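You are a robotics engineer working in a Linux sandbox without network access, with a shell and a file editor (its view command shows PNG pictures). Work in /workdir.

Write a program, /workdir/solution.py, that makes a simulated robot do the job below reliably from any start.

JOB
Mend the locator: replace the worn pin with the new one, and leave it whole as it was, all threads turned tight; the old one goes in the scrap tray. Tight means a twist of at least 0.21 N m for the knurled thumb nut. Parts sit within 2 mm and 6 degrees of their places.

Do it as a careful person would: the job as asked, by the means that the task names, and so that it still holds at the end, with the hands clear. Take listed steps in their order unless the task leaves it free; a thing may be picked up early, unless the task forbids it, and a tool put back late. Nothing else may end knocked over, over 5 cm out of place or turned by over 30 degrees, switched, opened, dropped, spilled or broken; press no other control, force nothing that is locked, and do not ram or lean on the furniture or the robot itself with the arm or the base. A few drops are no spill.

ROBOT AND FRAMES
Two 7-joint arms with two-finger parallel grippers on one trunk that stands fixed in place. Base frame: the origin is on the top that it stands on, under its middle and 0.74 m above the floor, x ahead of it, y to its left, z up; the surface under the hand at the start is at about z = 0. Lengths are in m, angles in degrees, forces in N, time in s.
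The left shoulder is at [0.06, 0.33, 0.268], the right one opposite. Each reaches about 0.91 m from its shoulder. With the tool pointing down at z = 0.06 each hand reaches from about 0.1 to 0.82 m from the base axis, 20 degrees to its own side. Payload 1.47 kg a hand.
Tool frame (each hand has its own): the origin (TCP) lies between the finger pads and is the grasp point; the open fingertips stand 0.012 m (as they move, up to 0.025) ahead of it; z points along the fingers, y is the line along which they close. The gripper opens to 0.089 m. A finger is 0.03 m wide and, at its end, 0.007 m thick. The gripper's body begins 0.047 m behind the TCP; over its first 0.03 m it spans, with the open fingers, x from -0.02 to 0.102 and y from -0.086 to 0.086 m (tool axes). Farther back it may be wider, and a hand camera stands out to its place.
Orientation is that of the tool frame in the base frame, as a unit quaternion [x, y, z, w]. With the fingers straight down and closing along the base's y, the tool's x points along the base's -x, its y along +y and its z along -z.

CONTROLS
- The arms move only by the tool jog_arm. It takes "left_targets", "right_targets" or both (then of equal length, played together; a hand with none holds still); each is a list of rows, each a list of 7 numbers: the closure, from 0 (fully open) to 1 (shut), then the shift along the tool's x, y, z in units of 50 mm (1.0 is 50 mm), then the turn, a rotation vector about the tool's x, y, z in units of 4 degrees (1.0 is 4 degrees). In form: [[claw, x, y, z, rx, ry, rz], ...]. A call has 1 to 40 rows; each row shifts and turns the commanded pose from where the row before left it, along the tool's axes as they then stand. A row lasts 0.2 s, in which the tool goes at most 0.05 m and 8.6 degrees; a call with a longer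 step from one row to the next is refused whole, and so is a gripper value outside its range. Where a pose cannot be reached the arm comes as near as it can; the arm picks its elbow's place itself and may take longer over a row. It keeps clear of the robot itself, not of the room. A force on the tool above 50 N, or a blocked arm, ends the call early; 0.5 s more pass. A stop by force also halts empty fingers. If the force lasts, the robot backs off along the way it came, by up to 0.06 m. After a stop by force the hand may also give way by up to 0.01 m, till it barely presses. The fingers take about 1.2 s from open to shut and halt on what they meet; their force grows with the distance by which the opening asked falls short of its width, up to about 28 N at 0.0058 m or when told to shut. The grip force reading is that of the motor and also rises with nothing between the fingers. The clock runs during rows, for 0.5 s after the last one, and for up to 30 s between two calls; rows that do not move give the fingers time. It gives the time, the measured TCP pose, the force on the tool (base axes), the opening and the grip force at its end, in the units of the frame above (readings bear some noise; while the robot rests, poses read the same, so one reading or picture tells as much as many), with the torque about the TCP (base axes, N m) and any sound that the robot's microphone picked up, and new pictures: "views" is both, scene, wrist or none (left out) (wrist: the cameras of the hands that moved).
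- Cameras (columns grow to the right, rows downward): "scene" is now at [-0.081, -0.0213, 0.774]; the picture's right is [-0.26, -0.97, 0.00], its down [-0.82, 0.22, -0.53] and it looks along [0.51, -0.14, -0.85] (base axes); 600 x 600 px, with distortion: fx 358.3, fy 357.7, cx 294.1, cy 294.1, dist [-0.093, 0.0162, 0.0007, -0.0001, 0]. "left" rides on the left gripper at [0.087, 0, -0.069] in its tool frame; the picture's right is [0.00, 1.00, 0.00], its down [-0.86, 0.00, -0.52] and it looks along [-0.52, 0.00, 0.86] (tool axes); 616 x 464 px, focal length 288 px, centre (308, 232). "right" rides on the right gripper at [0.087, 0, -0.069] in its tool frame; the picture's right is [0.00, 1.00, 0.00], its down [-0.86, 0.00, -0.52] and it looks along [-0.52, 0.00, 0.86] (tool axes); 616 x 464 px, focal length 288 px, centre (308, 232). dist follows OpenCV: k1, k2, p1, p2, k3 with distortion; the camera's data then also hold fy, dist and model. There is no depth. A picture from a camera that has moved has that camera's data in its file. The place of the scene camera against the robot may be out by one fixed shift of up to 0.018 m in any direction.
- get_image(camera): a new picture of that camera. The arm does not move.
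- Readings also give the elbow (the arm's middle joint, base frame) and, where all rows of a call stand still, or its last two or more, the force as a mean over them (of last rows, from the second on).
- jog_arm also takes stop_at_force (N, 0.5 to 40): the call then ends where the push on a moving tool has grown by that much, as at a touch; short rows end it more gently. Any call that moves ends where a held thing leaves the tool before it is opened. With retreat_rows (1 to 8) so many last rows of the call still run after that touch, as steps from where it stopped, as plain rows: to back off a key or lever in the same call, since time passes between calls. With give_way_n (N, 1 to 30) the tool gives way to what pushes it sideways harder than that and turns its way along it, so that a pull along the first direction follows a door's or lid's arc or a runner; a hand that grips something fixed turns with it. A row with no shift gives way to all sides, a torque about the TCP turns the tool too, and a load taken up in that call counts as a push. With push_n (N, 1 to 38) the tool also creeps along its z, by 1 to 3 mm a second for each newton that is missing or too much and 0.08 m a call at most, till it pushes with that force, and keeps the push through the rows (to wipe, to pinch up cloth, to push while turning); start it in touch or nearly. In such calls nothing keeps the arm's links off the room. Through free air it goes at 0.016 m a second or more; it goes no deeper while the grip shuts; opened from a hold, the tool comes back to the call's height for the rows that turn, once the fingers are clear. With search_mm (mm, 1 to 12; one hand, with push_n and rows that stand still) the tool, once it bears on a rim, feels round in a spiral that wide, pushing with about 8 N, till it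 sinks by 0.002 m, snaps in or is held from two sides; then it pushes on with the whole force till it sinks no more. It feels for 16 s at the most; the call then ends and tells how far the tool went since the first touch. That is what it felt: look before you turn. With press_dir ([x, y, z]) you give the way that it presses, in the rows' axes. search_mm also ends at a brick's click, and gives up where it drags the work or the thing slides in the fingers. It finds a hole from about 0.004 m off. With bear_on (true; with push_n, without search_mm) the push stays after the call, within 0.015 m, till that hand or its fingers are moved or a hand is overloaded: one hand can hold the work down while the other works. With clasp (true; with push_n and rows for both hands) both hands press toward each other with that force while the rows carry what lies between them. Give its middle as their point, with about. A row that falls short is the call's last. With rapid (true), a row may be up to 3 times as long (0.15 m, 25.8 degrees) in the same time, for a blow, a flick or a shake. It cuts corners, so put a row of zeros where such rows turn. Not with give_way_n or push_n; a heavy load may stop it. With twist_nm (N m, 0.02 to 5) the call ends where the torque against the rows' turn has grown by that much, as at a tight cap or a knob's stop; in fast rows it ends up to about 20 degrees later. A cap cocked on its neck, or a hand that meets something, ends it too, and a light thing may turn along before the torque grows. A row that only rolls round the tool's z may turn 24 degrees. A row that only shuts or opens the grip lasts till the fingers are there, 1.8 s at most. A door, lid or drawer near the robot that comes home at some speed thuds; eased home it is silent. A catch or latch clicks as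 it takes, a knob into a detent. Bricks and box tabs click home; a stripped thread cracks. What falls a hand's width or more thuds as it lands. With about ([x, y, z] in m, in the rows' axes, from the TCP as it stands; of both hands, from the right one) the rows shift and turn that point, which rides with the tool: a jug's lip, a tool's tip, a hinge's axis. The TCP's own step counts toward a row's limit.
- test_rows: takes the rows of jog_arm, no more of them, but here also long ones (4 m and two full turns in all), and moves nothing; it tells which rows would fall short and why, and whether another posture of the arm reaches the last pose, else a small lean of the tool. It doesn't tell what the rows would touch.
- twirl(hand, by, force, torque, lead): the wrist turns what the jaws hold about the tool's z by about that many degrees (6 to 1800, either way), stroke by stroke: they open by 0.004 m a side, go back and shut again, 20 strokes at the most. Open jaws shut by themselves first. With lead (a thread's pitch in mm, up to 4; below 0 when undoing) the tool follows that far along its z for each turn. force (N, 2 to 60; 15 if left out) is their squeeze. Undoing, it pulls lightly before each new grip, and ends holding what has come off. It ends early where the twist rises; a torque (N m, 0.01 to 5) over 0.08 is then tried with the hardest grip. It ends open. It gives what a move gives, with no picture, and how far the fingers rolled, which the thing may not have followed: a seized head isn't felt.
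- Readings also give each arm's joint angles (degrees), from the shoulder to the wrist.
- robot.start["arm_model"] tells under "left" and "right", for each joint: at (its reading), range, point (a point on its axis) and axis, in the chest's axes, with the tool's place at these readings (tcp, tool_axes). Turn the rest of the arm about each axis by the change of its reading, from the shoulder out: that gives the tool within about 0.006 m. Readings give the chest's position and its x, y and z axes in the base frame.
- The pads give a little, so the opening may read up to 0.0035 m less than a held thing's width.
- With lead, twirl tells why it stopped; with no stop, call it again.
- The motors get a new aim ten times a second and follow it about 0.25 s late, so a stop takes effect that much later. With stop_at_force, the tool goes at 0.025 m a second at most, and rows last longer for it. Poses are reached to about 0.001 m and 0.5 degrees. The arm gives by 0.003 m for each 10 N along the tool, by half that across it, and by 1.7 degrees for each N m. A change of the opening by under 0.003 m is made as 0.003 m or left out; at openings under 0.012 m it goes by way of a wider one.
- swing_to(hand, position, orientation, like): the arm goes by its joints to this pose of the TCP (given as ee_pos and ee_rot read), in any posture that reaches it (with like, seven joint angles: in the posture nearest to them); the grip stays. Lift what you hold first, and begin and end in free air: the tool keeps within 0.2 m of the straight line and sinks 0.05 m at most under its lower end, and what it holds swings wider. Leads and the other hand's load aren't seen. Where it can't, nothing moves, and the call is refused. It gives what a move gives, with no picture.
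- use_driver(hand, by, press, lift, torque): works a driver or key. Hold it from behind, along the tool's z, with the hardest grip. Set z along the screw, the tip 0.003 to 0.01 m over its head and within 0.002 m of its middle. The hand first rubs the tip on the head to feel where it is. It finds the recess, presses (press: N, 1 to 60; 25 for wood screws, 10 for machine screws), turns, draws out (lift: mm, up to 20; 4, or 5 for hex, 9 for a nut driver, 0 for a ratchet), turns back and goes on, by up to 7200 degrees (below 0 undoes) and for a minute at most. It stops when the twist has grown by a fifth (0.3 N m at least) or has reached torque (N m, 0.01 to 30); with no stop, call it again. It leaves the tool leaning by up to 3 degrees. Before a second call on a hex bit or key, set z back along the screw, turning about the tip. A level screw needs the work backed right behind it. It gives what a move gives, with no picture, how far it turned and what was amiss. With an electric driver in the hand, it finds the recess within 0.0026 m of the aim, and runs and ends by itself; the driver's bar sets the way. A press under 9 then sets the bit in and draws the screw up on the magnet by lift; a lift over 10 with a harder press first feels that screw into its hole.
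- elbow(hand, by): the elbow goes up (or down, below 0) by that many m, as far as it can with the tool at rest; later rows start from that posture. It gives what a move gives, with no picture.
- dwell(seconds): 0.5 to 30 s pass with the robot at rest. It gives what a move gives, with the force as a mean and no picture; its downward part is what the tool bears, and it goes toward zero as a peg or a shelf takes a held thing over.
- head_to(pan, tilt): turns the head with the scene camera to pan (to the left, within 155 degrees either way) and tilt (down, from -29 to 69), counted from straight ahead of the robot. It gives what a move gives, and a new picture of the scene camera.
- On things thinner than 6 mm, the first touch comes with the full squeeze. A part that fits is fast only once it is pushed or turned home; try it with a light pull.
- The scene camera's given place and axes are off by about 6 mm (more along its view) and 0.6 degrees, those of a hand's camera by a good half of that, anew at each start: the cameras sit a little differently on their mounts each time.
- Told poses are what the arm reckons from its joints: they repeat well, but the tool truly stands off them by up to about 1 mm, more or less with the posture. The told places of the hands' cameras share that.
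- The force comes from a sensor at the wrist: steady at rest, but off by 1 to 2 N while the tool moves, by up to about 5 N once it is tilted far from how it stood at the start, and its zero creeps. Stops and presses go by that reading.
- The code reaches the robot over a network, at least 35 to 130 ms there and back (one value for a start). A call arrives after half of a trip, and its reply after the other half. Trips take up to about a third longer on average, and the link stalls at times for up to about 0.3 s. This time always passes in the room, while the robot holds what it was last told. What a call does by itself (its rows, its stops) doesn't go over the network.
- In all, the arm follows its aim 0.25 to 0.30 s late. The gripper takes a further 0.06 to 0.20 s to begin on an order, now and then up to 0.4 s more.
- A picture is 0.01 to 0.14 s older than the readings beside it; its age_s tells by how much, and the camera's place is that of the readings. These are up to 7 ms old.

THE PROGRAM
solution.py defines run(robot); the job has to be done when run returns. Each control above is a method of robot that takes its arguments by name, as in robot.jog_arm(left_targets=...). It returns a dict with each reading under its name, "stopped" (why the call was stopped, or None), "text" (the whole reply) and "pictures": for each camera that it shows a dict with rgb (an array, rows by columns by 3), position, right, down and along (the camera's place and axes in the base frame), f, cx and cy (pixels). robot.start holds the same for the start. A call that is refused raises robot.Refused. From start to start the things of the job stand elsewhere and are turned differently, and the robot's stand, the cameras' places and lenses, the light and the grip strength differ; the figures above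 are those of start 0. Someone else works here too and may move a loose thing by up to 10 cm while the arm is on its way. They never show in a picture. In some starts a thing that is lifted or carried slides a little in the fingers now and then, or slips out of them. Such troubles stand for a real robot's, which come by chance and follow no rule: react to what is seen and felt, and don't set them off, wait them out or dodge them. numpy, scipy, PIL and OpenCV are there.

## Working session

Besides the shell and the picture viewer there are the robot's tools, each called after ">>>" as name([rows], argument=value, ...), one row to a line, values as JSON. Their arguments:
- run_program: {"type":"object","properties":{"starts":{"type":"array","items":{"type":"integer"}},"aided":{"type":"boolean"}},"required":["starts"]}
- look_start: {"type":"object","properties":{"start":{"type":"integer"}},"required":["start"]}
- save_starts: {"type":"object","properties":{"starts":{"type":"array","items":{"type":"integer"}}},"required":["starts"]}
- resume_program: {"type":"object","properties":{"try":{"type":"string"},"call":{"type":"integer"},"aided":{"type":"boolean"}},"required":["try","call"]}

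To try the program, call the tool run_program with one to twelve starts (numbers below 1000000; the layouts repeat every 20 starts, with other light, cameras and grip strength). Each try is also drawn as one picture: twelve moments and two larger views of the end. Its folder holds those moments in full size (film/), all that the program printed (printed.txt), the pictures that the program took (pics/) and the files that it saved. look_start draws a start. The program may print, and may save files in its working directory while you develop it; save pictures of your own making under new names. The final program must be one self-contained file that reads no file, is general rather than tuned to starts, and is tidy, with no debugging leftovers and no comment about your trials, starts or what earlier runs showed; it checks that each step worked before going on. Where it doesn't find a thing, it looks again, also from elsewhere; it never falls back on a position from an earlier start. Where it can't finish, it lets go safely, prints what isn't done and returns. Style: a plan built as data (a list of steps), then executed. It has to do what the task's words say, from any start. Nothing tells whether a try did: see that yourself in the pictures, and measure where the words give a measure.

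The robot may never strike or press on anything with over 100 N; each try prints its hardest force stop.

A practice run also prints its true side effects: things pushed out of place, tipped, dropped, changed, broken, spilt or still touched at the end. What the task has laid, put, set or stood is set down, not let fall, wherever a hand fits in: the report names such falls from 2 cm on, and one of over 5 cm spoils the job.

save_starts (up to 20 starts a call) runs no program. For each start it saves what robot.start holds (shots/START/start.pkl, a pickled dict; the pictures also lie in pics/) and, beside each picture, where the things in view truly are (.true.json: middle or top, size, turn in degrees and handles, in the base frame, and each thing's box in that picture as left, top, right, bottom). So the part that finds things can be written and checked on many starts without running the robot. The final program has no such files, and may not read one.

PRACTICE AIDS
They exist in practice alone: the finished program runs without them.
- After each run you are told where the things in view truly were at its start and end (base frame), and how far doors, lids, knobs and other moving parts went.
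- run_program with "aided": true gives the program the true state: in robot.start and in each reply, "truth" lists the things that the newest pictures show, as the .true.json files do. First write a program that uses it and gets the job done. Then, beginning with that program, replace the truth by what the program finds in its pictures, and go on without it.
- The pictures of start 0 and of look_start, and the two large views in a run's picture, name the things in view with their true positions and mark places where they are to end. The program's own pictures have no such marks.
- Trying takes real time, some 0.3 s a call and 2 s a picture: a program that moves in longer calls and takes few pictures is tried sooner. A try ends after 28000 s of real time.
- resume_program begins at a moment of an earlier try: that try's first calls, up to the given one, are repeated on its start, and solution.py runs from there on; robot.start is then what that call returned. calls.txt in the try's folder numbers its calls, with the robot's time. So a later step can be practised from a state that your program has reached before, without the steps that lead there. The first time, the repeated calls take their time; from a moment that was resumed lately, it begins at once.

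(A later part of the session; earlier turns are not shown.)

>>> run_program(starts=[6012,6013,6014,6015,6016,6017,6018,6019,6020,6021,6022,6023])

```text
start 6012: the program ran to its end; ended at 857 s after 524 calls; force stops 0; side effects: none; picture: runs/053_start6012/film.png
truly, at the start (base frame, m): new pin middle [0.29, 0.2, 0.053], turned -90.0 degrees; blue keeper plate middle [0.235, 0.0, 0.11], turned -90.0 degrees; black rest block middle [0.235, 0.0, 0.127], turned -90.0 degrees; knurled thumb nut middle [0.235, 0.042, 0.141], turned -90.0 degrees; knurled thumb nut middle [0.235, -0.042, 0.141], turned -90.0 degrees; worn pin middle [0.235, 0.0, 0.124], turned -90.0 degrees; loc scrap top [0.316, -0.292, 0.004], turned -65.0 degrees; scrap tray middle [0.316, -0.292, 0.018], turned -65.0 degrees; leaflet middle [0.538, -0.029, 0.133], turned -96.0 degrees
truly, at the end (base frame, m): new pin middle [0.235, 0.0, 0.124], turned -133.0 degrees; blue keeper plate middle [0.235, -0.001, 0.11], turned -89.0 degrees; black rest block middle [0.235, 0.0, 0.127], turned -90.0 degrees; knurled thumb nut middle [0.235, 0.042, 0.141], turned -35.0 degrees; knurled thumb nut middle [0.235, -0.042, 0.141], turned -167.0 degrees; worn pin middle [0.314, -0.292, 0.013], turned 43.0 degrees; loc scrap top [0.316, -0.292, 0.004], turned -65.0 degrees; scrap tray middle [0.316, -0.292, 0.018], turned -65.0 degrees
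The locator is mended: second nut at 0.33 N m, first nut at 0.45 N m

start 6013: the program ran to its end; ended at 915 s after 586 calls; force stops 0; side effects: none; picture: runs/053_start6013/film.png
truly, at the start (base frame, m): new pin middle [0.39, 0.25, 0.053], turned -90.0 degrees; blue keeper plate middle [0.335, 0.05, 0.11], turned -90.0 degrees; black rest block middle [0.335, 0.05, 0.127], turned -90.0 degrees; knurled thumb nut middle [0.335, 0.092, 0.141], turned -90.0 degrees; knurled thumb nut middle [0.335, 0.008, 0.141], turned -90.0 degrees; worn pin middle [0.335, 0.05, 0.124], turned -90.0 degrees; loc scrap top [0.435, -0.191, 0.004], turned -110.0 degrees; leaflet middle [0.594, 0.149, 0.133], turned -81.0 degrees; scrap tray middle [0.435, -0.191, 0.018], turned -110.0 degrees
truly, at the end (base frame, m): new pin middle [0.335, 0.05, 0.124], turned -90.0 degrees; blue keeper plate middle [0.335, 0.05, 0.11], turned -90.0 degrees; black rest block middle [0.335, 0.05, 0.127], turned -90.0 degrees; knurled thumb nut middle [0.335, 0.092, 0.141], turned 105.0 degrees; knurled thumb nut middle [0.335, 0.008, 0.141], turned -39.0 degrees; worn pin middle [0.433, -0.187, 0.013], turned -3.0 degrees; loc scrap top [0.435, -0.191, 0.004], turned -110.0 degrees
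take off the rest block: the right hand lost what it held
screw on the second nut: the right hand lost what it held
The locator is mended: second nut at 0.35 N m, first nut at 0.34 N m

start 6014: the program ran to its end; ended at 738 s after 479 calls; force stops 0; side effects: none; picture: runs/053_start6014/film.png
truly, at the start (base frame, m): new pin middle [0.34, 0.2, 0.053], turned -90.0 degrees; blue keeper plate middle [0.285, 0.0, 0.11], turned -90.0 degrees; black rest block middle [0.285, 0.0, 0.127], turned -90.0 degrees; knurled thumb nut middle [0.285, 0.042, 0.141], turned -90.0 degrees; knurled thumb nut middle [0.285, -0.042, 0.141], turned -90.0 degrees; worn pin middle [0.285, 0.0, 0.124], turned -90.0 degrees; loc scrap top [0.269, -0.2, 0.004], turned -59.0 degrees; leaflet middle [0.583, 0.071, 0.133], turned -92.0 degrees; scrap tray middle [0.269, -0.2, 0.018], turned -59.0 degrees
truly, at the end (base frame, m): blue keeper plate middle [0.285, 0.0, 0.11], turned -90.0 degrees; black rest block middle [0.285, 0.0, 0.127], turned -90.0 degrees; knurled thumb nut middle [0.285, 0.042, 0.141], turned -20.0 degrees; knurled thumb nut middle [0.285, -0.042, 0.141], turned 43.0 degrees; worn pin middle [0.27, -0.201, 0.013], turned 49.0 degrees; loc scrap top [0.269, -0.2, 0.004], turned -59.0 degrees; scrap tray middle [0.269, -0.2, 0.018], turned -59.0 degrees
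The locator is mended: second nut at 0.40 N m, first nut at 0.35 N m

start 6015: the program ran to its end; ended at 830 s after 497 calls; force stops 0; side effects: none; picture: runs/053_start6015/film.png
truly, at the start (base frame, m): new pin middle [0.34, 0.2, 0.053], turned -90.0 degrees; blue keeper plate middle [0.285, 0.0, 0.11], turned -90.0 degrees; black rest block middle [0.285, 0.0, 0.127], turned -90.0 degrees; knurled thumb nut middle [0.285, 0.042, 0.141], turned -90.0 degrees; knurled thumb nut middle [0.285, -0.042, 0.141], turned -90.0 degrees; worn pin middle [0.285, 0.0, 0.124], turned -90.0 degrees; loc scrap top [0.28, -0.243, 0.004], turned -91.0 degrees; leaflet middle [0.507, 0.129, 0.133], turned -92.0 degrees; scrap tray middle [0.28, -0.243, 0.018], turned -91.0 degrees
truly, at the end (base frame, m): new pin middle [0.285, 0.0, 0.124], turned -138.0 degrees; blue keeper plate middle [0.285, 0.0, 0.11], turned -90.0 degrees; black rest block middle [0.285, 0.0, 0.127], turned -90.0 degrees; knurled thumb nut middle [0.285, 0.042, 0.141], turned -7.0 degrees; knurled thumb nut middle [0.285, -0.042, 0.141], turned -63.0 degrees; worn pin middle [0.275, -0.246, 0.013], turned 41.0 degrees; loc scrap top [0.28, -0.243, 0.004], turned -91.0 degrees; scrap tray middle [0.28, -0.243, 0.018], turned -91.0 degrees
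fit the rest block: the rest block slipped out of the fingers
The locator is mended: second nut at 0.38 N m, first nut at 0.38 N m

start 6016: the program ran to its end; ended at 804 s after 488 calls; force stops 0; side effects: none; picture: runs/053_start6016/film.png
truly, at the start (base frame, m): new pin middle [0.39, 0.25, 0.053], turned -90.0 degrees; blue keeper plate middle [0.335, 0.05, 0.11], turned -90.0 degrees; black rest block middle [0.335, 0.05, 0.127], turned -90.0 degrees; knurled thumb nut middle [0.335, 0.092, 0.141], turned -90.0 degrees; knurled thumb nut middle [0.335, 0.008, 0.141], turned -90.0 degrees; worn pin middle [0.335, 0.05, 0.124], turned -90.0 degrees; loc scrap top [0.317, -0.174, 0.004], turned -58.0 degrees; scrap tray middle [0.317, -0.174, 0.018], turned -58.0 degrees; leaflet middle [0.625, 0.019, 0.133], turned -89.0 degrees
truly, at the end (base frame, m): new pin middle [0.335, 0.05, 0.124], turned -90.0 degrees; blue keeper plate middle [0.335, 0.051, 0.11], turned -90.0 degrees; black rest block middle [0.335, 0.05, 0.127], turned -90.0 degrees; knurled thumb nut middle [0.335, 0.092, 0.141], turned 0.0 degrees; knurled thumb nut middle [0.335, 0.008, 0.141], turned -22.0 degrees; worn pin middle [0.314, -0.176, 0.013], turned 52.0 degrees; loc scrap top [0.317, -0.174, 0.004], turned -58.0 degrees
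The locator is mended: second nut at 0.35 N m, first nut at 0.34 N m

start 6017: the program ran to its end; ended at 799 s after 509 calls; force stops 0; side effects: none; picture: runs/053_start6017/film.png
truly, at the start (base frame, m): new pin middle [0.34, 0.2, 0.053], turned -90.0 degrees; blue keeper plate middle [0.285, 0.0, 0.11], turned -90.0 degrees; black rest block middle [0.285, 0.0, 0.127], turned -90.0 degrees; knurled thumb nut middle [0.285, 0.042, 0.141], turned -90.0 degrees; knurled thumb nut middle [0.285, -0.042, 0.141], turned -90.0 degrees; worn pin middle [0.285, 0.0, 0.124], turned -90.0 degrees; loc scrap top [0.342, -0.211, 0.004], turned -90.0 degrees; scrap tray middle [0.342, -0.211, 0.018], turned -90.0 degrees; leaflet middle [0.578, -0.036, 0.133], turned -100.0 degrees
truly, at the end (base frame, m): new pin middle [0.285, 0.0, 0.124], turned -135.0 degrees; blue keeper plate middle [0.285, 0.0, 0.11], turned -90.0 degrees; black rest block middle [0.285, 0.0, 0.127], turned -90.0 degrees; knurled thumb nut middle [0.285, 0.042, 0.141], turned -165.0 degrees; knurled thumb nut middle [0.285, -0.042, 0.141], turned -4.0 degrees; worn pin middle [0.339, -0.21, 0.014], turned 163.0 degrees; loc scrap top [0.342, -0.211, 0.004], turned -90.0 degrees; scrap tray middle [0.342, -0.211, 0.018], turned -90.0 degrees
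The locator is mended: second nut at 0.38 N m, first nut at 0.34 N m

start 6018: the program ran to its end; ended at 770 s after 498 calls; force stops 0; side effects: none; picture: runs/053_start6018/film.png
truly, at the start (base frame, m): new pin middle [0.39, 0.25, 0.053], turned -90.0 degrees; blue keeper plate middle [0.335, 0.05, 0.11], turned -90.0 degrees; black rest block middle [0.335, 0.05, 0.127], turned -90.0 degrees; knurled thumb nut middle [0.335, 0.092, 0.141], turned -90.0 degrees; knurled thumb nut middle [0.335, 0.008, 0.141], turned -90.0 degrees; worn pin middle [0.335, 0.05, 0.124], turned -90.0 degrees; loc scrap top [0.298, -0.168, 0.004], turned -105.0 degrees; scrap tray middle [0.298, -0.168, 0.018], turned -105.0 degrees; leaflet middle [0.652, 0.165, 0.133], turned -89.0 degrees
truly, at the end (base frame, m): new pin middle [0.335, 0.05, 0.124], turned -85.0 degrees; blue keeper plate middle [0.335, 0.05, 0.11], turned -90.0 degrees; black rest block middle [0.335, 0.051, 0.127], turned -90.0 degrees; knurled thumb nut middle [0.335, 0.092, 0.141], turned -16.0 degrees; knurled thumb nut middle [0.335, 0.008, 0.141], turned -22.0 degrees; worn pin middle [0.29, -0.17, 0.014], turned 23.0 degrees; loc scrap top [0.298, -0.168, 0.004], turned -105.0 degrees
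The locator is mended: second nut at 0.38 N m, first nut at 0.34 N m

start 6019: the program ran to its end; ended at 775 s after 500 calls; force stops 0; side effects: none; picture: runs/053_start6019/film.png
truly, at the start (base frame, m): new pin middle [0.34, 0.35, 0.053], turned -90.0 degrees; blue keeper plate middle [0.285, 0.15, 0.11], turned -90.0 degrees; black rest block middle [0.285, 0.15, 0.127], turned -90.0 degrees; knurled thumb nut middle [0.285, 0.192, 0.141], turned -90.0 degrees; knurled thumb nut middle [0.285, 0.108, 0.141], turned -90.0 degrees; worn pin middle [0.285, 0.15, 0.124], turned -90.0 degrees; loc scrap top [0.257, -0.088, 0.004], turned -118.0 degrees; leaflet middle [0.56, 0.095, 0.133], turned -91.0 degrees; scrap tray middle [0.257, -0.088, 0.018], turned -118.0 degrees
truly, at the end (base frame, m): new pin middle [0.285, 0.15, 0.124], turned -120.0 degrees; blue keeper plate middle [0.285, 0.15, 0.11], turned -90.0 degrees; black rest block middle [0.285, 0.15, 0.127], turned -90.0 degrees; knurled thumb nut middle [0.285, 0.192, 0.141], turned 44.0 degrees; knurled thumb nut middle [0.285, 0.108, 0.141], turned -13.0 degrees; worn pin middle [0.258, -0.086, 0.013], turned 51.0 degrees; loc scrap top [0.257, -0.088, 0.004], turned -118.0 degrees
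The locator is mended: second nut at 0.36 N m, first nut at 0.38 N m

start 6020: the program ran to its end; ended at 776 s after 488 calls; force stops 0; side effects: none; picture: runs/053_start6020/film.png
truly, at the start (base frame, m): new pin middle [0.34, 0.15, 0.053], turned -90.0 degrees; blue keeper plate middle [0.285, -0.05, 0.11], turned -90.0 degrees; black rest block middle [0.285, -0.05, 0.127], turned -90.0 degrees; knurled thumb nut middle [0.285, -0.008, 0.141], turned -90.0 degrees; knurled thumb nut middle [0.285, -0.092, 0.141], turned -90.0 degrees; worn pin middle [0.285, -0.05, 0.124], turned -90.0 degrees; loc scrap top [0.408, -0.337, 0.004], turned -126.0 degrees; leaflet middle [0.543, 0.077, 0.133], turned -91.0 degrees; scrap tray middle [0.408, -0.337, 0.018], turned -126.0 degrees
truly, at the end (base frame, m): new pin middle [0.285, -0.05, 0.124], turned -136.0 degrees; blue keeper plate middle [0.285, -0.05, 0.11], turned -90.0 degrees; black rest block middle [0.285, -0.05, 0.127], turned -90.0 degrees; knurled thumb nut middle [0.285, -0.008, 0.141], turned -12.0 degrees; knurled thumb nut middle [0.285, -0.092, 0.141], turned 7.0 degrees; worn pin middle [0.404, -0.336, 0.013], turned -16.0 degrees; loc scrap top [0.408, -0.337, 0.004], turned -126.0 degrees; scrap tray middle [0.408, -0.337, 0.018], turned -126.0 degrees
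The locator is mended: second nut at 0.42 N m, first nut at 0.43 N m

start 6021: the program ran to its end; ended at 784 s after 486 calls; force stops 0; side effects: none; picture: runs/053_start6021/film.png
truly, at the start (base frame, m): new pin middle [0.39, 0.25, 0.053], turned -90.0 degrees; blue keeper plate middle [0.335, 0.05, 0.11], turned -90.0 degrees; black rest block middle [0.335, 0.05, 0.127], turned -90.0 degrees; knurled thumb nut middle [0.335, 0.092, 0.141], turned -90.0 degrees; knurled thumb nut middle [0.335, 0.008, 0.141], turned -90.0 degrees; worn pin middle [0.335, 0.05, 0.124], turned -90.0 degrees; loc scrap top [0.434, -0.244, 0.004], turned -74.0 degrees; leaflet middle [0.582, 0.127, 0.133], turned -91.0 degrees
truly, at the end (base frame, m): new pin middle [0.335, 0.05, 0.124], turned -90.0 degrees; blue keeper plate middle [0.336, 0.05, 0.11], turned -90.0 degrees; black rest block middle [0.335, 0.05, 0.127], turned -90.0 degrees; knurled thumb nut middle [0.335, 0.092, 0.141], turned 39.0 degrees; knurled thumb nut middle [0.335, 0.008, 0.141], turned 23.0 degrees; worn pin middle [0.431, -0.244, 0.013], turned 33.0 degrees; loc scrap top [0.434, -0.244, 0.004], turned -74.0 degrees; scrap tray middle [0.434, -0.244, 0.018], turned -74.0 degrees
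The locator is mended: second nut at 0.33 N m, first nut at 0.37 N m

start 6022: the program ran to its end; ended at 815 s after 500 calls; force stops 0; side effects: none; picture: runs/053_start6022/film.png
truly, at the start (base frame, m): new pin middle [0.34, 0.35, 0.053], turned -90.0 degrees; blue keeper plate middle [0.285, 0.15, 0.11], turned -90.0 degrees; black rest block middle [0.285, 0.15, 0.127], turned -90.0 degrees; knurled thumb nut middle [0.285, 0.192, 0.141], turned -90.0 degrees; knurled thumb nut middle [0.285, 0.108, 0.141], turned -90.0 degrees; worn pin middle [0.285, 0.15, 0.124], turned -90.0 degrees; loc scrap top [0.266, -0.116, 0.004], turned -120.0 degrees; leaflet middle [0.608, 0.158, 0.133], turned -95.0 degrees; scrap tray middle [0.266, -0.116, 0.018], turned -120.0 degrees
truly, at the end (base frame, m): new pin middle [0.285, 0.15, 0.124], turned -116.0 degrees; blue keeper plate middle [0.285, 0.15, 0.11], turned -90.0 degrees; black rest block middle [0.285, 0.15, 0.127], turned -90.0 degrees; knurled thumb nut middle [0.285, 0.192, 0.141], turned -65.0 degrees; knurled thumb nut middle [0.285, 0.108, 0.141], turned -70.0 degrees; worn pin middle [0.273, -0.114, 0.013], turned -167.0 degrees; loc scrap top [0.266, -0.116, 0.004], turned -120.0 degrees
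The locator is mended: second nut at 0.37 N m, first nut at 0.44 N m

start 6023: the program ran to its end; ended at 778 s after 513 calls; force stops 0; side effects: none; picture: runs/053_start6023/film.png
truly, at the start (base frame, m): new pin middle [0.29, 0.35, 0.053], turned -90.0 degrees; blue keeper plate middle [0.235, 0.15, 0.11], turned -90.0 degrees; black rest block middle [0.235, 0.15, 0.127], turned -90.0 degrees; knurled thumb nut middle [0.235, 0.192, 0.141], turned -90.0 degrees; knurled thumb nut middle [0.235, 0.108, 0.141], turned -90.0 degrees; worn pin middle [0.235, 0.15, 0.124], turned -90.0 degrees; loc scrap top [0.284, -0.124, 0.004], turned -112.0 degrees; leaflet middle [0.538, 0.198, 0.133], turned -103.0 degrees; scrap tray middle [0.284, -0.124, 0.018], turned -112.0 degrees
truly, at the end (base frame, m): new pin middle [0.235, 0.15, 0.124], turned -150.0 degrees; blue keeper plate middle [0.235, 0.15, 0.11], turned -90.0 degrees; black rest block middle [0.235, 0.149, 0.127], turned -91.0 degrees; knurled thumb nut middle [0.235, 0.192, 0.141], turned -24.0 degrees; knurled thumb nut middle [0.235, 0.108, 0.141], turned -43.0 degrees; worn pin middle [0.287, -0.127, 0.013], turned 55.0 degrees; loc scrap top [0.285, -0.123, 0.004], turned -112.0 degrees
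The locator is mended: second nut at 0.38 N m, first nut at 0.40 N m
```

```bash
cd /workdir && md5sum solution.py && wc -l solution.py && ls runs | tail -15 && ls runs/053_start6014 runs/053_start6014/film && cat runs/053_start6014/printed.txt
```

```text
eefdd9a4aa9bbb8da2edffee2c971384  solution.py
1662 solution.py
052_start5037
052_start5038
052_start5039
053_start6012
053_start6013
053_start6014
053_start6015
053_start6016
053_start6017
053_start6018
053_start6019
053_start6020
053_start6021
053_start6022
053_start6023
runs/053_start6014:
calls.txt
film
film.png
pics
printed.txt
solution.py

runs/053_start6014/film:
00_0s.png
01_28s.png
02_69s.png
03_92s.png
04_132s.png
05_168s.png
06_236s.png
07_294s.png
08_411s.png
09_517s.png
10_676s.png
11_738s.png
The locator is mended: second nut at 0.40 N m, first nut at 0.35 N m
```

View /workdir/runs/053_start6014/film.png

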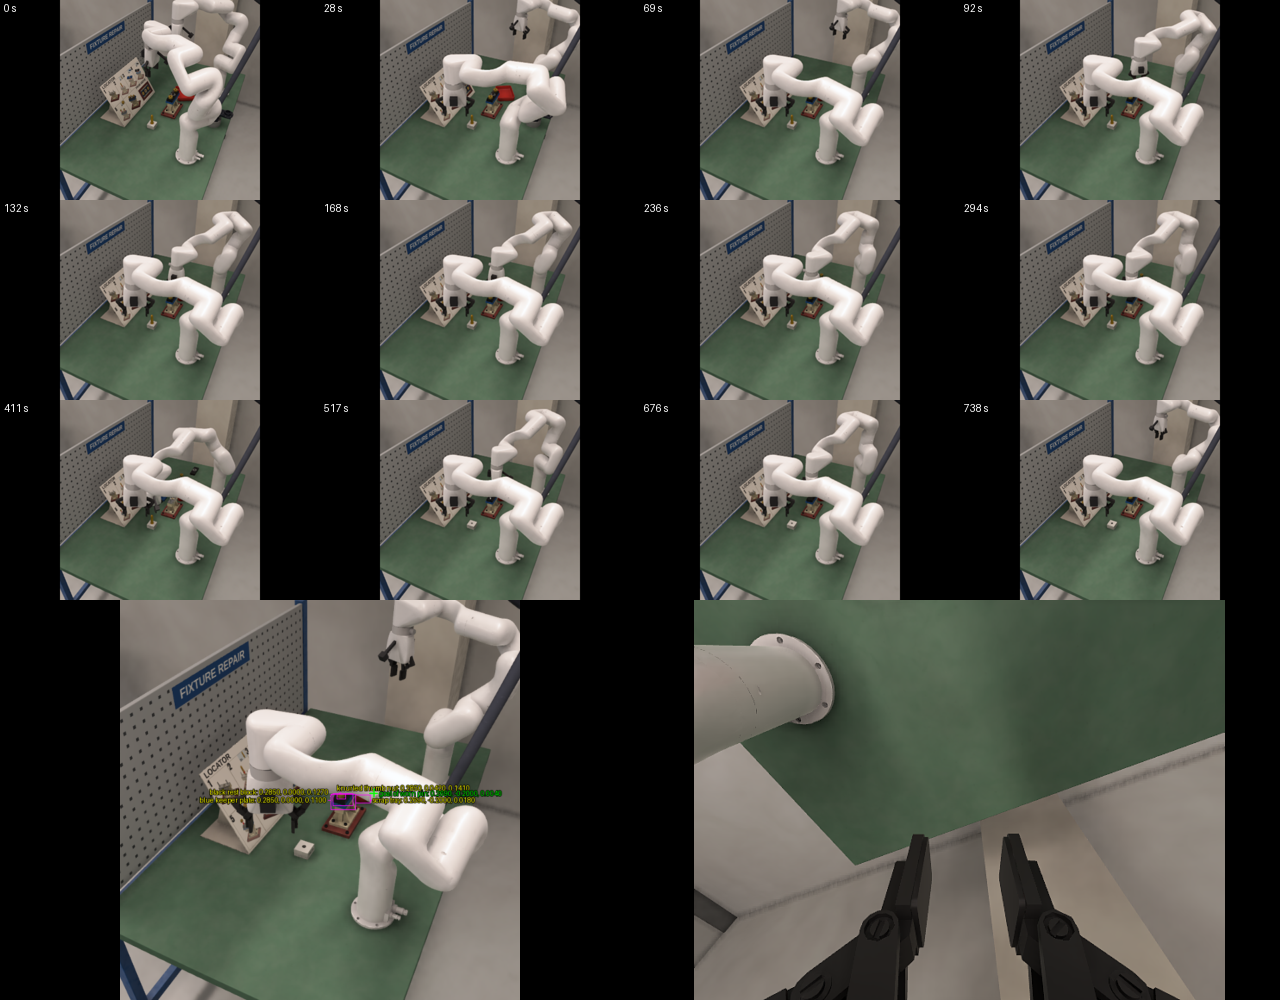

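```bash
cd /workdir && ls runs/053_start6014/pics | grep png | tail -15 && tail -25 runs/053_start6014/calls.txt | cut -c1-200
```

```text
341_right.png
344_right.png
351_right.png
356_right.png
362_right.png
364_right.png
366_right.png
426_right.png
430_right.png
439_right.png
441_right.png
443_right.png
512_right.png
526_right.png
528_right.png
455 712.4 s jog_arm
456 713.2 s jog_arm
457 714.0 s jog_arm
458 714.8 s jog_arm
459 715.6 s jog_arm
460 716.8 s jog_arm
461 718.1 s jog_arm
462 718.2 s get_image
463 719.8 s jog_arm
464 720.6 s jog_arm
465 721.4 s jog_arm
466 722.2 s jog_arm
467 723.0 s jog_arm
468 724.9 s jog_arm
469 725.7 s jog_arm
470 726.9 s jog_arm
471 727.7 s jog_arm
472 728.5 s jog_arm
473 729.3 s jog_arm
474 730.2 s jog_arm
475 731.6 s jog_arm
476 731.7 s get_image
477 733.7 s jog_arm
478 733.8 s get_image
479 738.4 s jog_arm
```

```bash
cd /workdir && python3 -c "
from PIL import Image
ims=[Image.open(f'runs/053_start6014/pics/{n}_right.png').convert('RGB') for n in (443,512,526,528)]
w,h=ims[0].size
o=Image.new('RGB',(2*w,2*h))
for i,m in enumerate(ims): o.paste(m,((i%2)*w,(i//2)*h))
o.save('/tmp/end6014.png')
"
```

```text
(no output)
```

View /tmp/end6014.png

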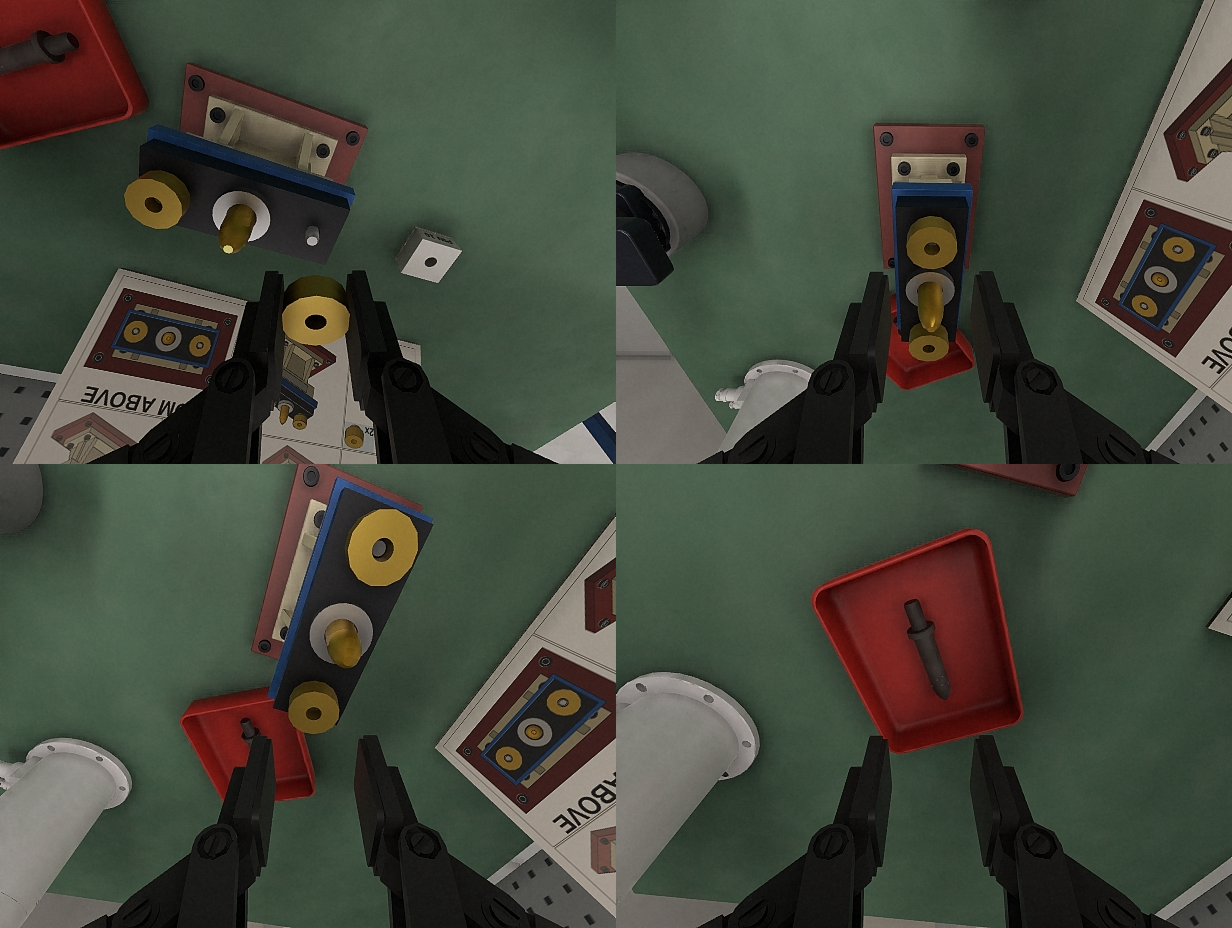

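>>> run_program(starts=[6024,6025,6026,6027,6028,6029,6030,6031], aided=false)

```text
start 6024: the program ran to its end; ended at 802 s after 520 calls; force stops 0; side effects: none; picture: runs/054_start6024/film.png
truly, at the start (base frame, m): new pin middle [0.34, 0.2, 0.053], turned -90.0 degrees; blue keeper plate middle [0.285, 0.0, 0.11], turned -90.0 degrees; black rest block middle [0.285, 0.0, 0.127], turned -90.0 degrees; knurled thumb nut middle [0.285, 0.042, 0.141], turned -90.0 degrees; knurled thumb nut middle [0.285, -0.042, 0.141], turned -90.0 degrees; worn pin middle [0.285, 0.0, 0.124], turned -90.0 degrees; loc scrap top [0.444, -0.266, 0.004], turned -112.0 degrees; leaflet middle [0.499, 0.129, 0.133], turned -80.0 degrees; scrap tray middle [0.444, -0.266, 0.018], turned -112.0 degrees
truly, at the end (base frame, m): new pin middle [0.285, 0.0, 0.124], turned -104.0 degrees; blue keeper plate middle [0.284, 0.0, 0.11], turned -90.0 degrees; black rest block middle [0.285, 0.0, 0.127], turned -90.0 degrees; knurled thumb nut middle [0.285, 0.042, 0.141], turned -165.0 degrees; knurled thumb nut middle [0.285, -0.042, 0.141], turned -19.0 degrees; worn pin middle [0.436, -0.267, 0.014], turned -12.0 degrees; loc scrap top [0.444, -0.266, 0.004], turned -112.0 degrees; scrap tray middle [0.444, -0.266, 0.018], turned -112.0 degrees
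The locator is mended: second nut at 0.28 N m, first nut at 0.34 N m

start 6025: the program ran to its end; ended at 832 s after 516 calls; force stops 0; side effects: none; picture: runs/054_start6025/film.png
truly, at the start (base frame, m): new pin middle [0.39, 0.3, 0.053], turned -90.0 degrees; blue keeper plate middle [0.335, 0.1, 0.11], turned -90.0 degrees; black rest block middle [0.335, 0.1, 0.127], turned -90.0 degrees; knurled thumb nut middle [0.335, 0.142, 0.141], turned -90.0 degrees; knurled thumb nut middle [0.335, 0.058, 0.141], turned -90.0 degrees; worn pin middle [0.335, 0.1, 0.124], turned -90.0 degrees; loc scrap top [0.527, -0.144, 0.004], turned -113.0 degrees; leaflet middle [0.548, 0.211, 0.133], turned -95.0 degrees; scrap tray middle [0.527, -0.144, 0.018], turned -113.0 degrees
truly, at the end (base frame, m): new pin middle [0.335, 0.1, 0.124], turned -105.0 degrees; blue keeper plate middle [0.335, 0.1, 0.11], turned -90.0 degrees; black rest block middle [0.335, 0.099, 0.127], turned -90.0 degrees; knurled thumb nut middle [0.335, 0.142, 0.141], turned -153.0 degrees; knurled thumb nut middle [0.335, 0.058, 0.141], turned -36.0 degrees; worn pin middle [0.525, -0.143, 0.013], turned -4.0 degrees
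take off the rest block: the right hand lost what it held
The locator is mended: second nut at 0.44 N m, first nut at 0.43 N m

start 6026: the program ran to its end; ended at 813 s after 518 calls; force stops 0; side effects: none; picture: runs/054_start6026/film.png
truly, at the start (base frame, m): new pin middle [0.29, 0.35, 0.053], turned -90.0 degrees; blue keeper plate middle [0.235, 0.15, 0.11], turned -90.0 degrees; black rest block middle [0.235, 0.15, 0.127], turned -90.0 degrees; knurled thumb nut middle [0.235, 0.192, 0.141], turned -90.0 degrees; knurled thumb nut middle [0.235, 0.108, 0.141], turned -90.0 degrees; worn pin middle [0.235, 0.15, 0.124], turned -90.0 degrees; loc scrap top [0.253, -0.157, 0.004], turned -116.0 degrees; leaflet middle [0.512, 0.19, 0.133], turned -87.0 degrees; scrap tray middle [0.253, -0.157, 0.018], turned -116.0 degrees
truly, at the end (base frame, m): new pin middle [0.235, 0.15, 0.124], turned -129.0 degrees; blue keeper plate middle [0.235, 0.15, 0.11], turned -90.0 degrees; black rest block middle [0.236, 0.149, 0.127], turned -90.0 degrees; knurled thumb nut middle [0.235, 0.192, 0.141], turned -41.0 degrees; knurled thumb nut middle [0.235, 0.108, 0.141], turned -66.0 degrees; worn pin middle [0.253, -0.159, 0.013], turned -159.0 degrees; loc scrap top [0.253, -0.157, 0.004], turned -116.0 degrees
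fit the keeper plate: the right hand lost what it held
The locator is mended: second nut at 0.33 N m, first nut at 0.38 N m

start 6027: the program ran to its end; ended at 782 s after 487 calls; force stops 0; side effects: none; picture: runs/054_start6027/film.png
truly, at the start (base frame, m): new pin middle [0.34, 0.15, 0.053], turned -90.0 degrees; blue keeper plate middle [0.285, -0.05, 0.11], turned -90.0 degrees; black rest block middle [0.285, -0.05, 0.127], turned -90.0 degrees; knurled thumb nut middle [0.285, -0.008, 0.141], turned -90.0 degrees; knurled thumb nut middle [0.285, -0.092, 0.141], turned -90.0 degrees; worn pin middle [0.285, -0.05, 0.124], turned -90.0 degrees; loc scrap top [0.293, -0.265, 0.004], turned -99.0 degrees; scrap tray middle [0.293, -0.265, 0.018], turned -99.0 degrees; leaflet middle [0.623, 0.033, 0.133], turned -88.0 degrees
truly, at the end (base frame, m): new pin middle [0.285, -0.05, 0.124], turned -135.0 degrees; blue keeper plate middle [0.285, -0.05, 0.11], turned -90.0 degrees; black rest block middle [0.285, -0.05, 0.127], turned -90.0 degrees; knurled thumb nut middle [0.285, -0.008, 0.141], turned 12.0 degrees; knurled thumb nut middle [0.285, -0.092, 0.141], turned 9.0 degrees; worn pin middle [0.299, -0.265, 0.013], turned 161.0 degrees; loc scrap top [0.293, -0.265, 0.004], turned -99.0 degrees; scrap tray middle [0.293, -0.265, 0.018], turned -99.0 degrees
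The locator is mended: second nut at 0.36 N m, first nut at 0.35 N m

start 6028: the program ran to its end; ended at 759 s after 491 calls; force stops 0; side effects: none; picture: runs/054_start6028/film.png
truly, at the start (base frame, m): new pin middle [0.29, 0.15, 0.053], turned -90.0 degrees; blue keeper plate middle [0.235, -0.05, 0.11], turned -90.0 degrees; black rest block middle [0.235, -0.05, 0.127], turned -90.0 degrees; knurled thumb nut middle [0.235, -0.008, 0.141], turned -90.0 degrees; knurled thumb nut middle [0.235, -0.092, 0.141], turned -90.0 degrees; worn pin middle [0.235, -0.05, 0.124], turned -90.0 degrees; loc scrap top [0.325, -0.33, 0.004], turned -76.0 degrees; scrap tray middle [0.325, -0.33, 0.018], turned -76.0 degrees; leaflet middle [0.547, -0.151, 0.133], turned -98.0 degrees
truly, at the end (base frame, m): new pin middle [0.235, -0.05, 0.124], turned -135.0 degrees; blue keeper plate middle [0.235, -0.05, 0.11], turned -90.0 degrees; black rest block middle [0.235, -0.05, 0.127], turned -90.0 degrees; knurled thumb nut middle [0.235, -0.008, 0.141], turned -136.0 degrees; knurled thumb nut middle [0.235, -0.092, 0.141], turned -35.0 degrees; worn pin middle [0.32, -0.331, 0.014], turned 20.0 degrees; loc scrap top [0.325, -0.33, 0.004], turned -76.0 degrees; scrap tray middle [0.325, -0.33, 0.018], turned -76.0 degrees
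The locator is mended: second nut at 0.42 N m, first nut at 0.38 N m

start 6029: the program ran to its end; ended at 769 s after 495 calls; force stops 0; side effects: none; picture: runs/054_start6029/film.png
truly, at the start (base frame, m): new pin middle [0.39, 0.3, 0.053], turned -90.0 degrees; blue keeper plate middle [0.335, 0.1, 0.11], turned -90.0 degrees; black rest block middle [0.335, 0.1, 0.127], turned -90.0 degrees; knurled thumb nut middle [0.335, 0.142, 0.141], turned -90.0 degrees; knurled thumb nut middle [0.335, 0.058, 0.141], turned -90.0 degrees; worn pin middle [0.335, 0.1, 0.124], turned -90.0 degrees; loc scrap top [0.322, -0.096, 0.004], turned -116.0 degrees; leaflet middle [0.574, 0.178, 0.133], turned -85.0 degrees; scrap tray middle [0.322, -0.096, 0.018], turned -116.0 degrees
truly, at the end (base frame, m): new pin middle [0.335, 0.1, 0.124], turned -106.0 degrees; blue keeper plate middle [0.335, 0.101, 0.11], turned -90.0 degrees; black rest block middle [0.335, 0.101, 0.127], turned -90.0 degrees; knurled thumb nut middle [0.335, 0.142, 0.141], turned -146.0 degrees; knurled thumb nut middle [0.335, 0.058, 0.141], turned -35.0 degrees; worn pin middle [0.318, -0.098, 0.014], turned 39.0 degrees; loc scrap top [0.322, -0.096, 0.004], turned -116.0 degrees
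The locator is mended: second nut at 0.39 N m, first nut at 0.41 N m

start 6030: the program ran to its end; ended at 788 s after 493 calls; force stops 0; side effects: none; picture: runs/054_start6030/film.png
truly, at the start (base frame, m): new pin middle [0.39, 0.25, 0.053], turned -90.0 degrees; blue keeper plate middle [0.335, 0.05, 0.11], turned -90.0 degrees; black rest block middle [0.335, 0.05, 0.127], turned -90.0 degrees; knurled thumb nut middle [0.335, 0.092, 0.141], turned -90.0 degrees; knurled thumb nut middle [0.335, 0.008, 0.141], turned -90.0 degrees; worn pin middle [0.335, 0.05, 0.124], turned -90.0 degrees; loc scrap top [0.344, -0.192, 0.004], turned -56.0 degrees; leaflet middle [0.607, -0.02, 0.133], turned -92.0 degrees; scrap tray middle [0.344, -0.192, 0.018], turned -56.0 degrees
truly, at the end (base frame, m): new pin middle [0.335, 0.05, 0.124], turned -90.0 degrees; blue keeper plate middle [0.335, 0.05, 0.11], turned -90.0 degrees; black rest block middle [0.335, 0.051, 0.127], turned -90.0 degrees; knurled thumb nut middle [0.335, 0.092, 0.141], turned -42.0 degrees; knurled thumb nut middle [0.335, 0.008, 0.141], turned -23.0 degrees; worn pin middle [0.339, -0.193, 0.013], turned 23.0 degrees; loc scrap top [0.344, -0.192, 0.004], turned -56.0 degrees
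The locator is mended: second nut at 0.44 N m, first nut at 0.43 N m

start 6031: the program ran to its end; ended at 790 s after 500 calls; force stops 0; side effects: none; picture: runs/054_start6031/film.png
truly, at the start (base frame, m): new pin middle [0.34, 0.35, 0.053], turned -90.0 degrees; blue keeper plate middle [0.285, 0.15, 0.11], turned -90.0 degrees; black rest block middle [0.285, 0.15, 0.127], turned -90.0 degrees; knurled thumb nut middle [0.285, 0.192, 0.141], turned -90.0 degrees; knurled thumb nut middle [0.285, 0.108, 0.141], turned -90.0 degrees; worn pin middle [0.285, 0.15, 0.124], turned -90.0 degrees; loc scrap top [0.428, -0.113, 0.004], turned -75.0 degrees; scrap tray middle [0.428, -0.113, 0.018], turned -75.0 degrees; leaflet middle [0.569, 0.238, 0.133], turned -88.0 degrees
truly, at the end (base frame, m): new pin middle [0.285, 0.15, 0.124], turned -120.0 degrees; blue keeper plate middle [0.285, 0.15, 0.11], turned -90.0 degrees; black rest block middle [0.285, 0.151, 0.127], turned -90.0 degrees; knurled thumb nut middle [0.285, 0.192, 0.141], turned -68.0 degrees; knurled thumb nut middle [0.285, 0.108, 0.141], turned -139.0 degrees; worn pin middle [0.427, -0.112, 0.013], turned 3.0 degrees; loc scrap top [0.428, -0.113, 0.004], turned -75.0 degrees
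The locator is mended: second nut at 0.45 N m, first nut at 0.43 N m
```

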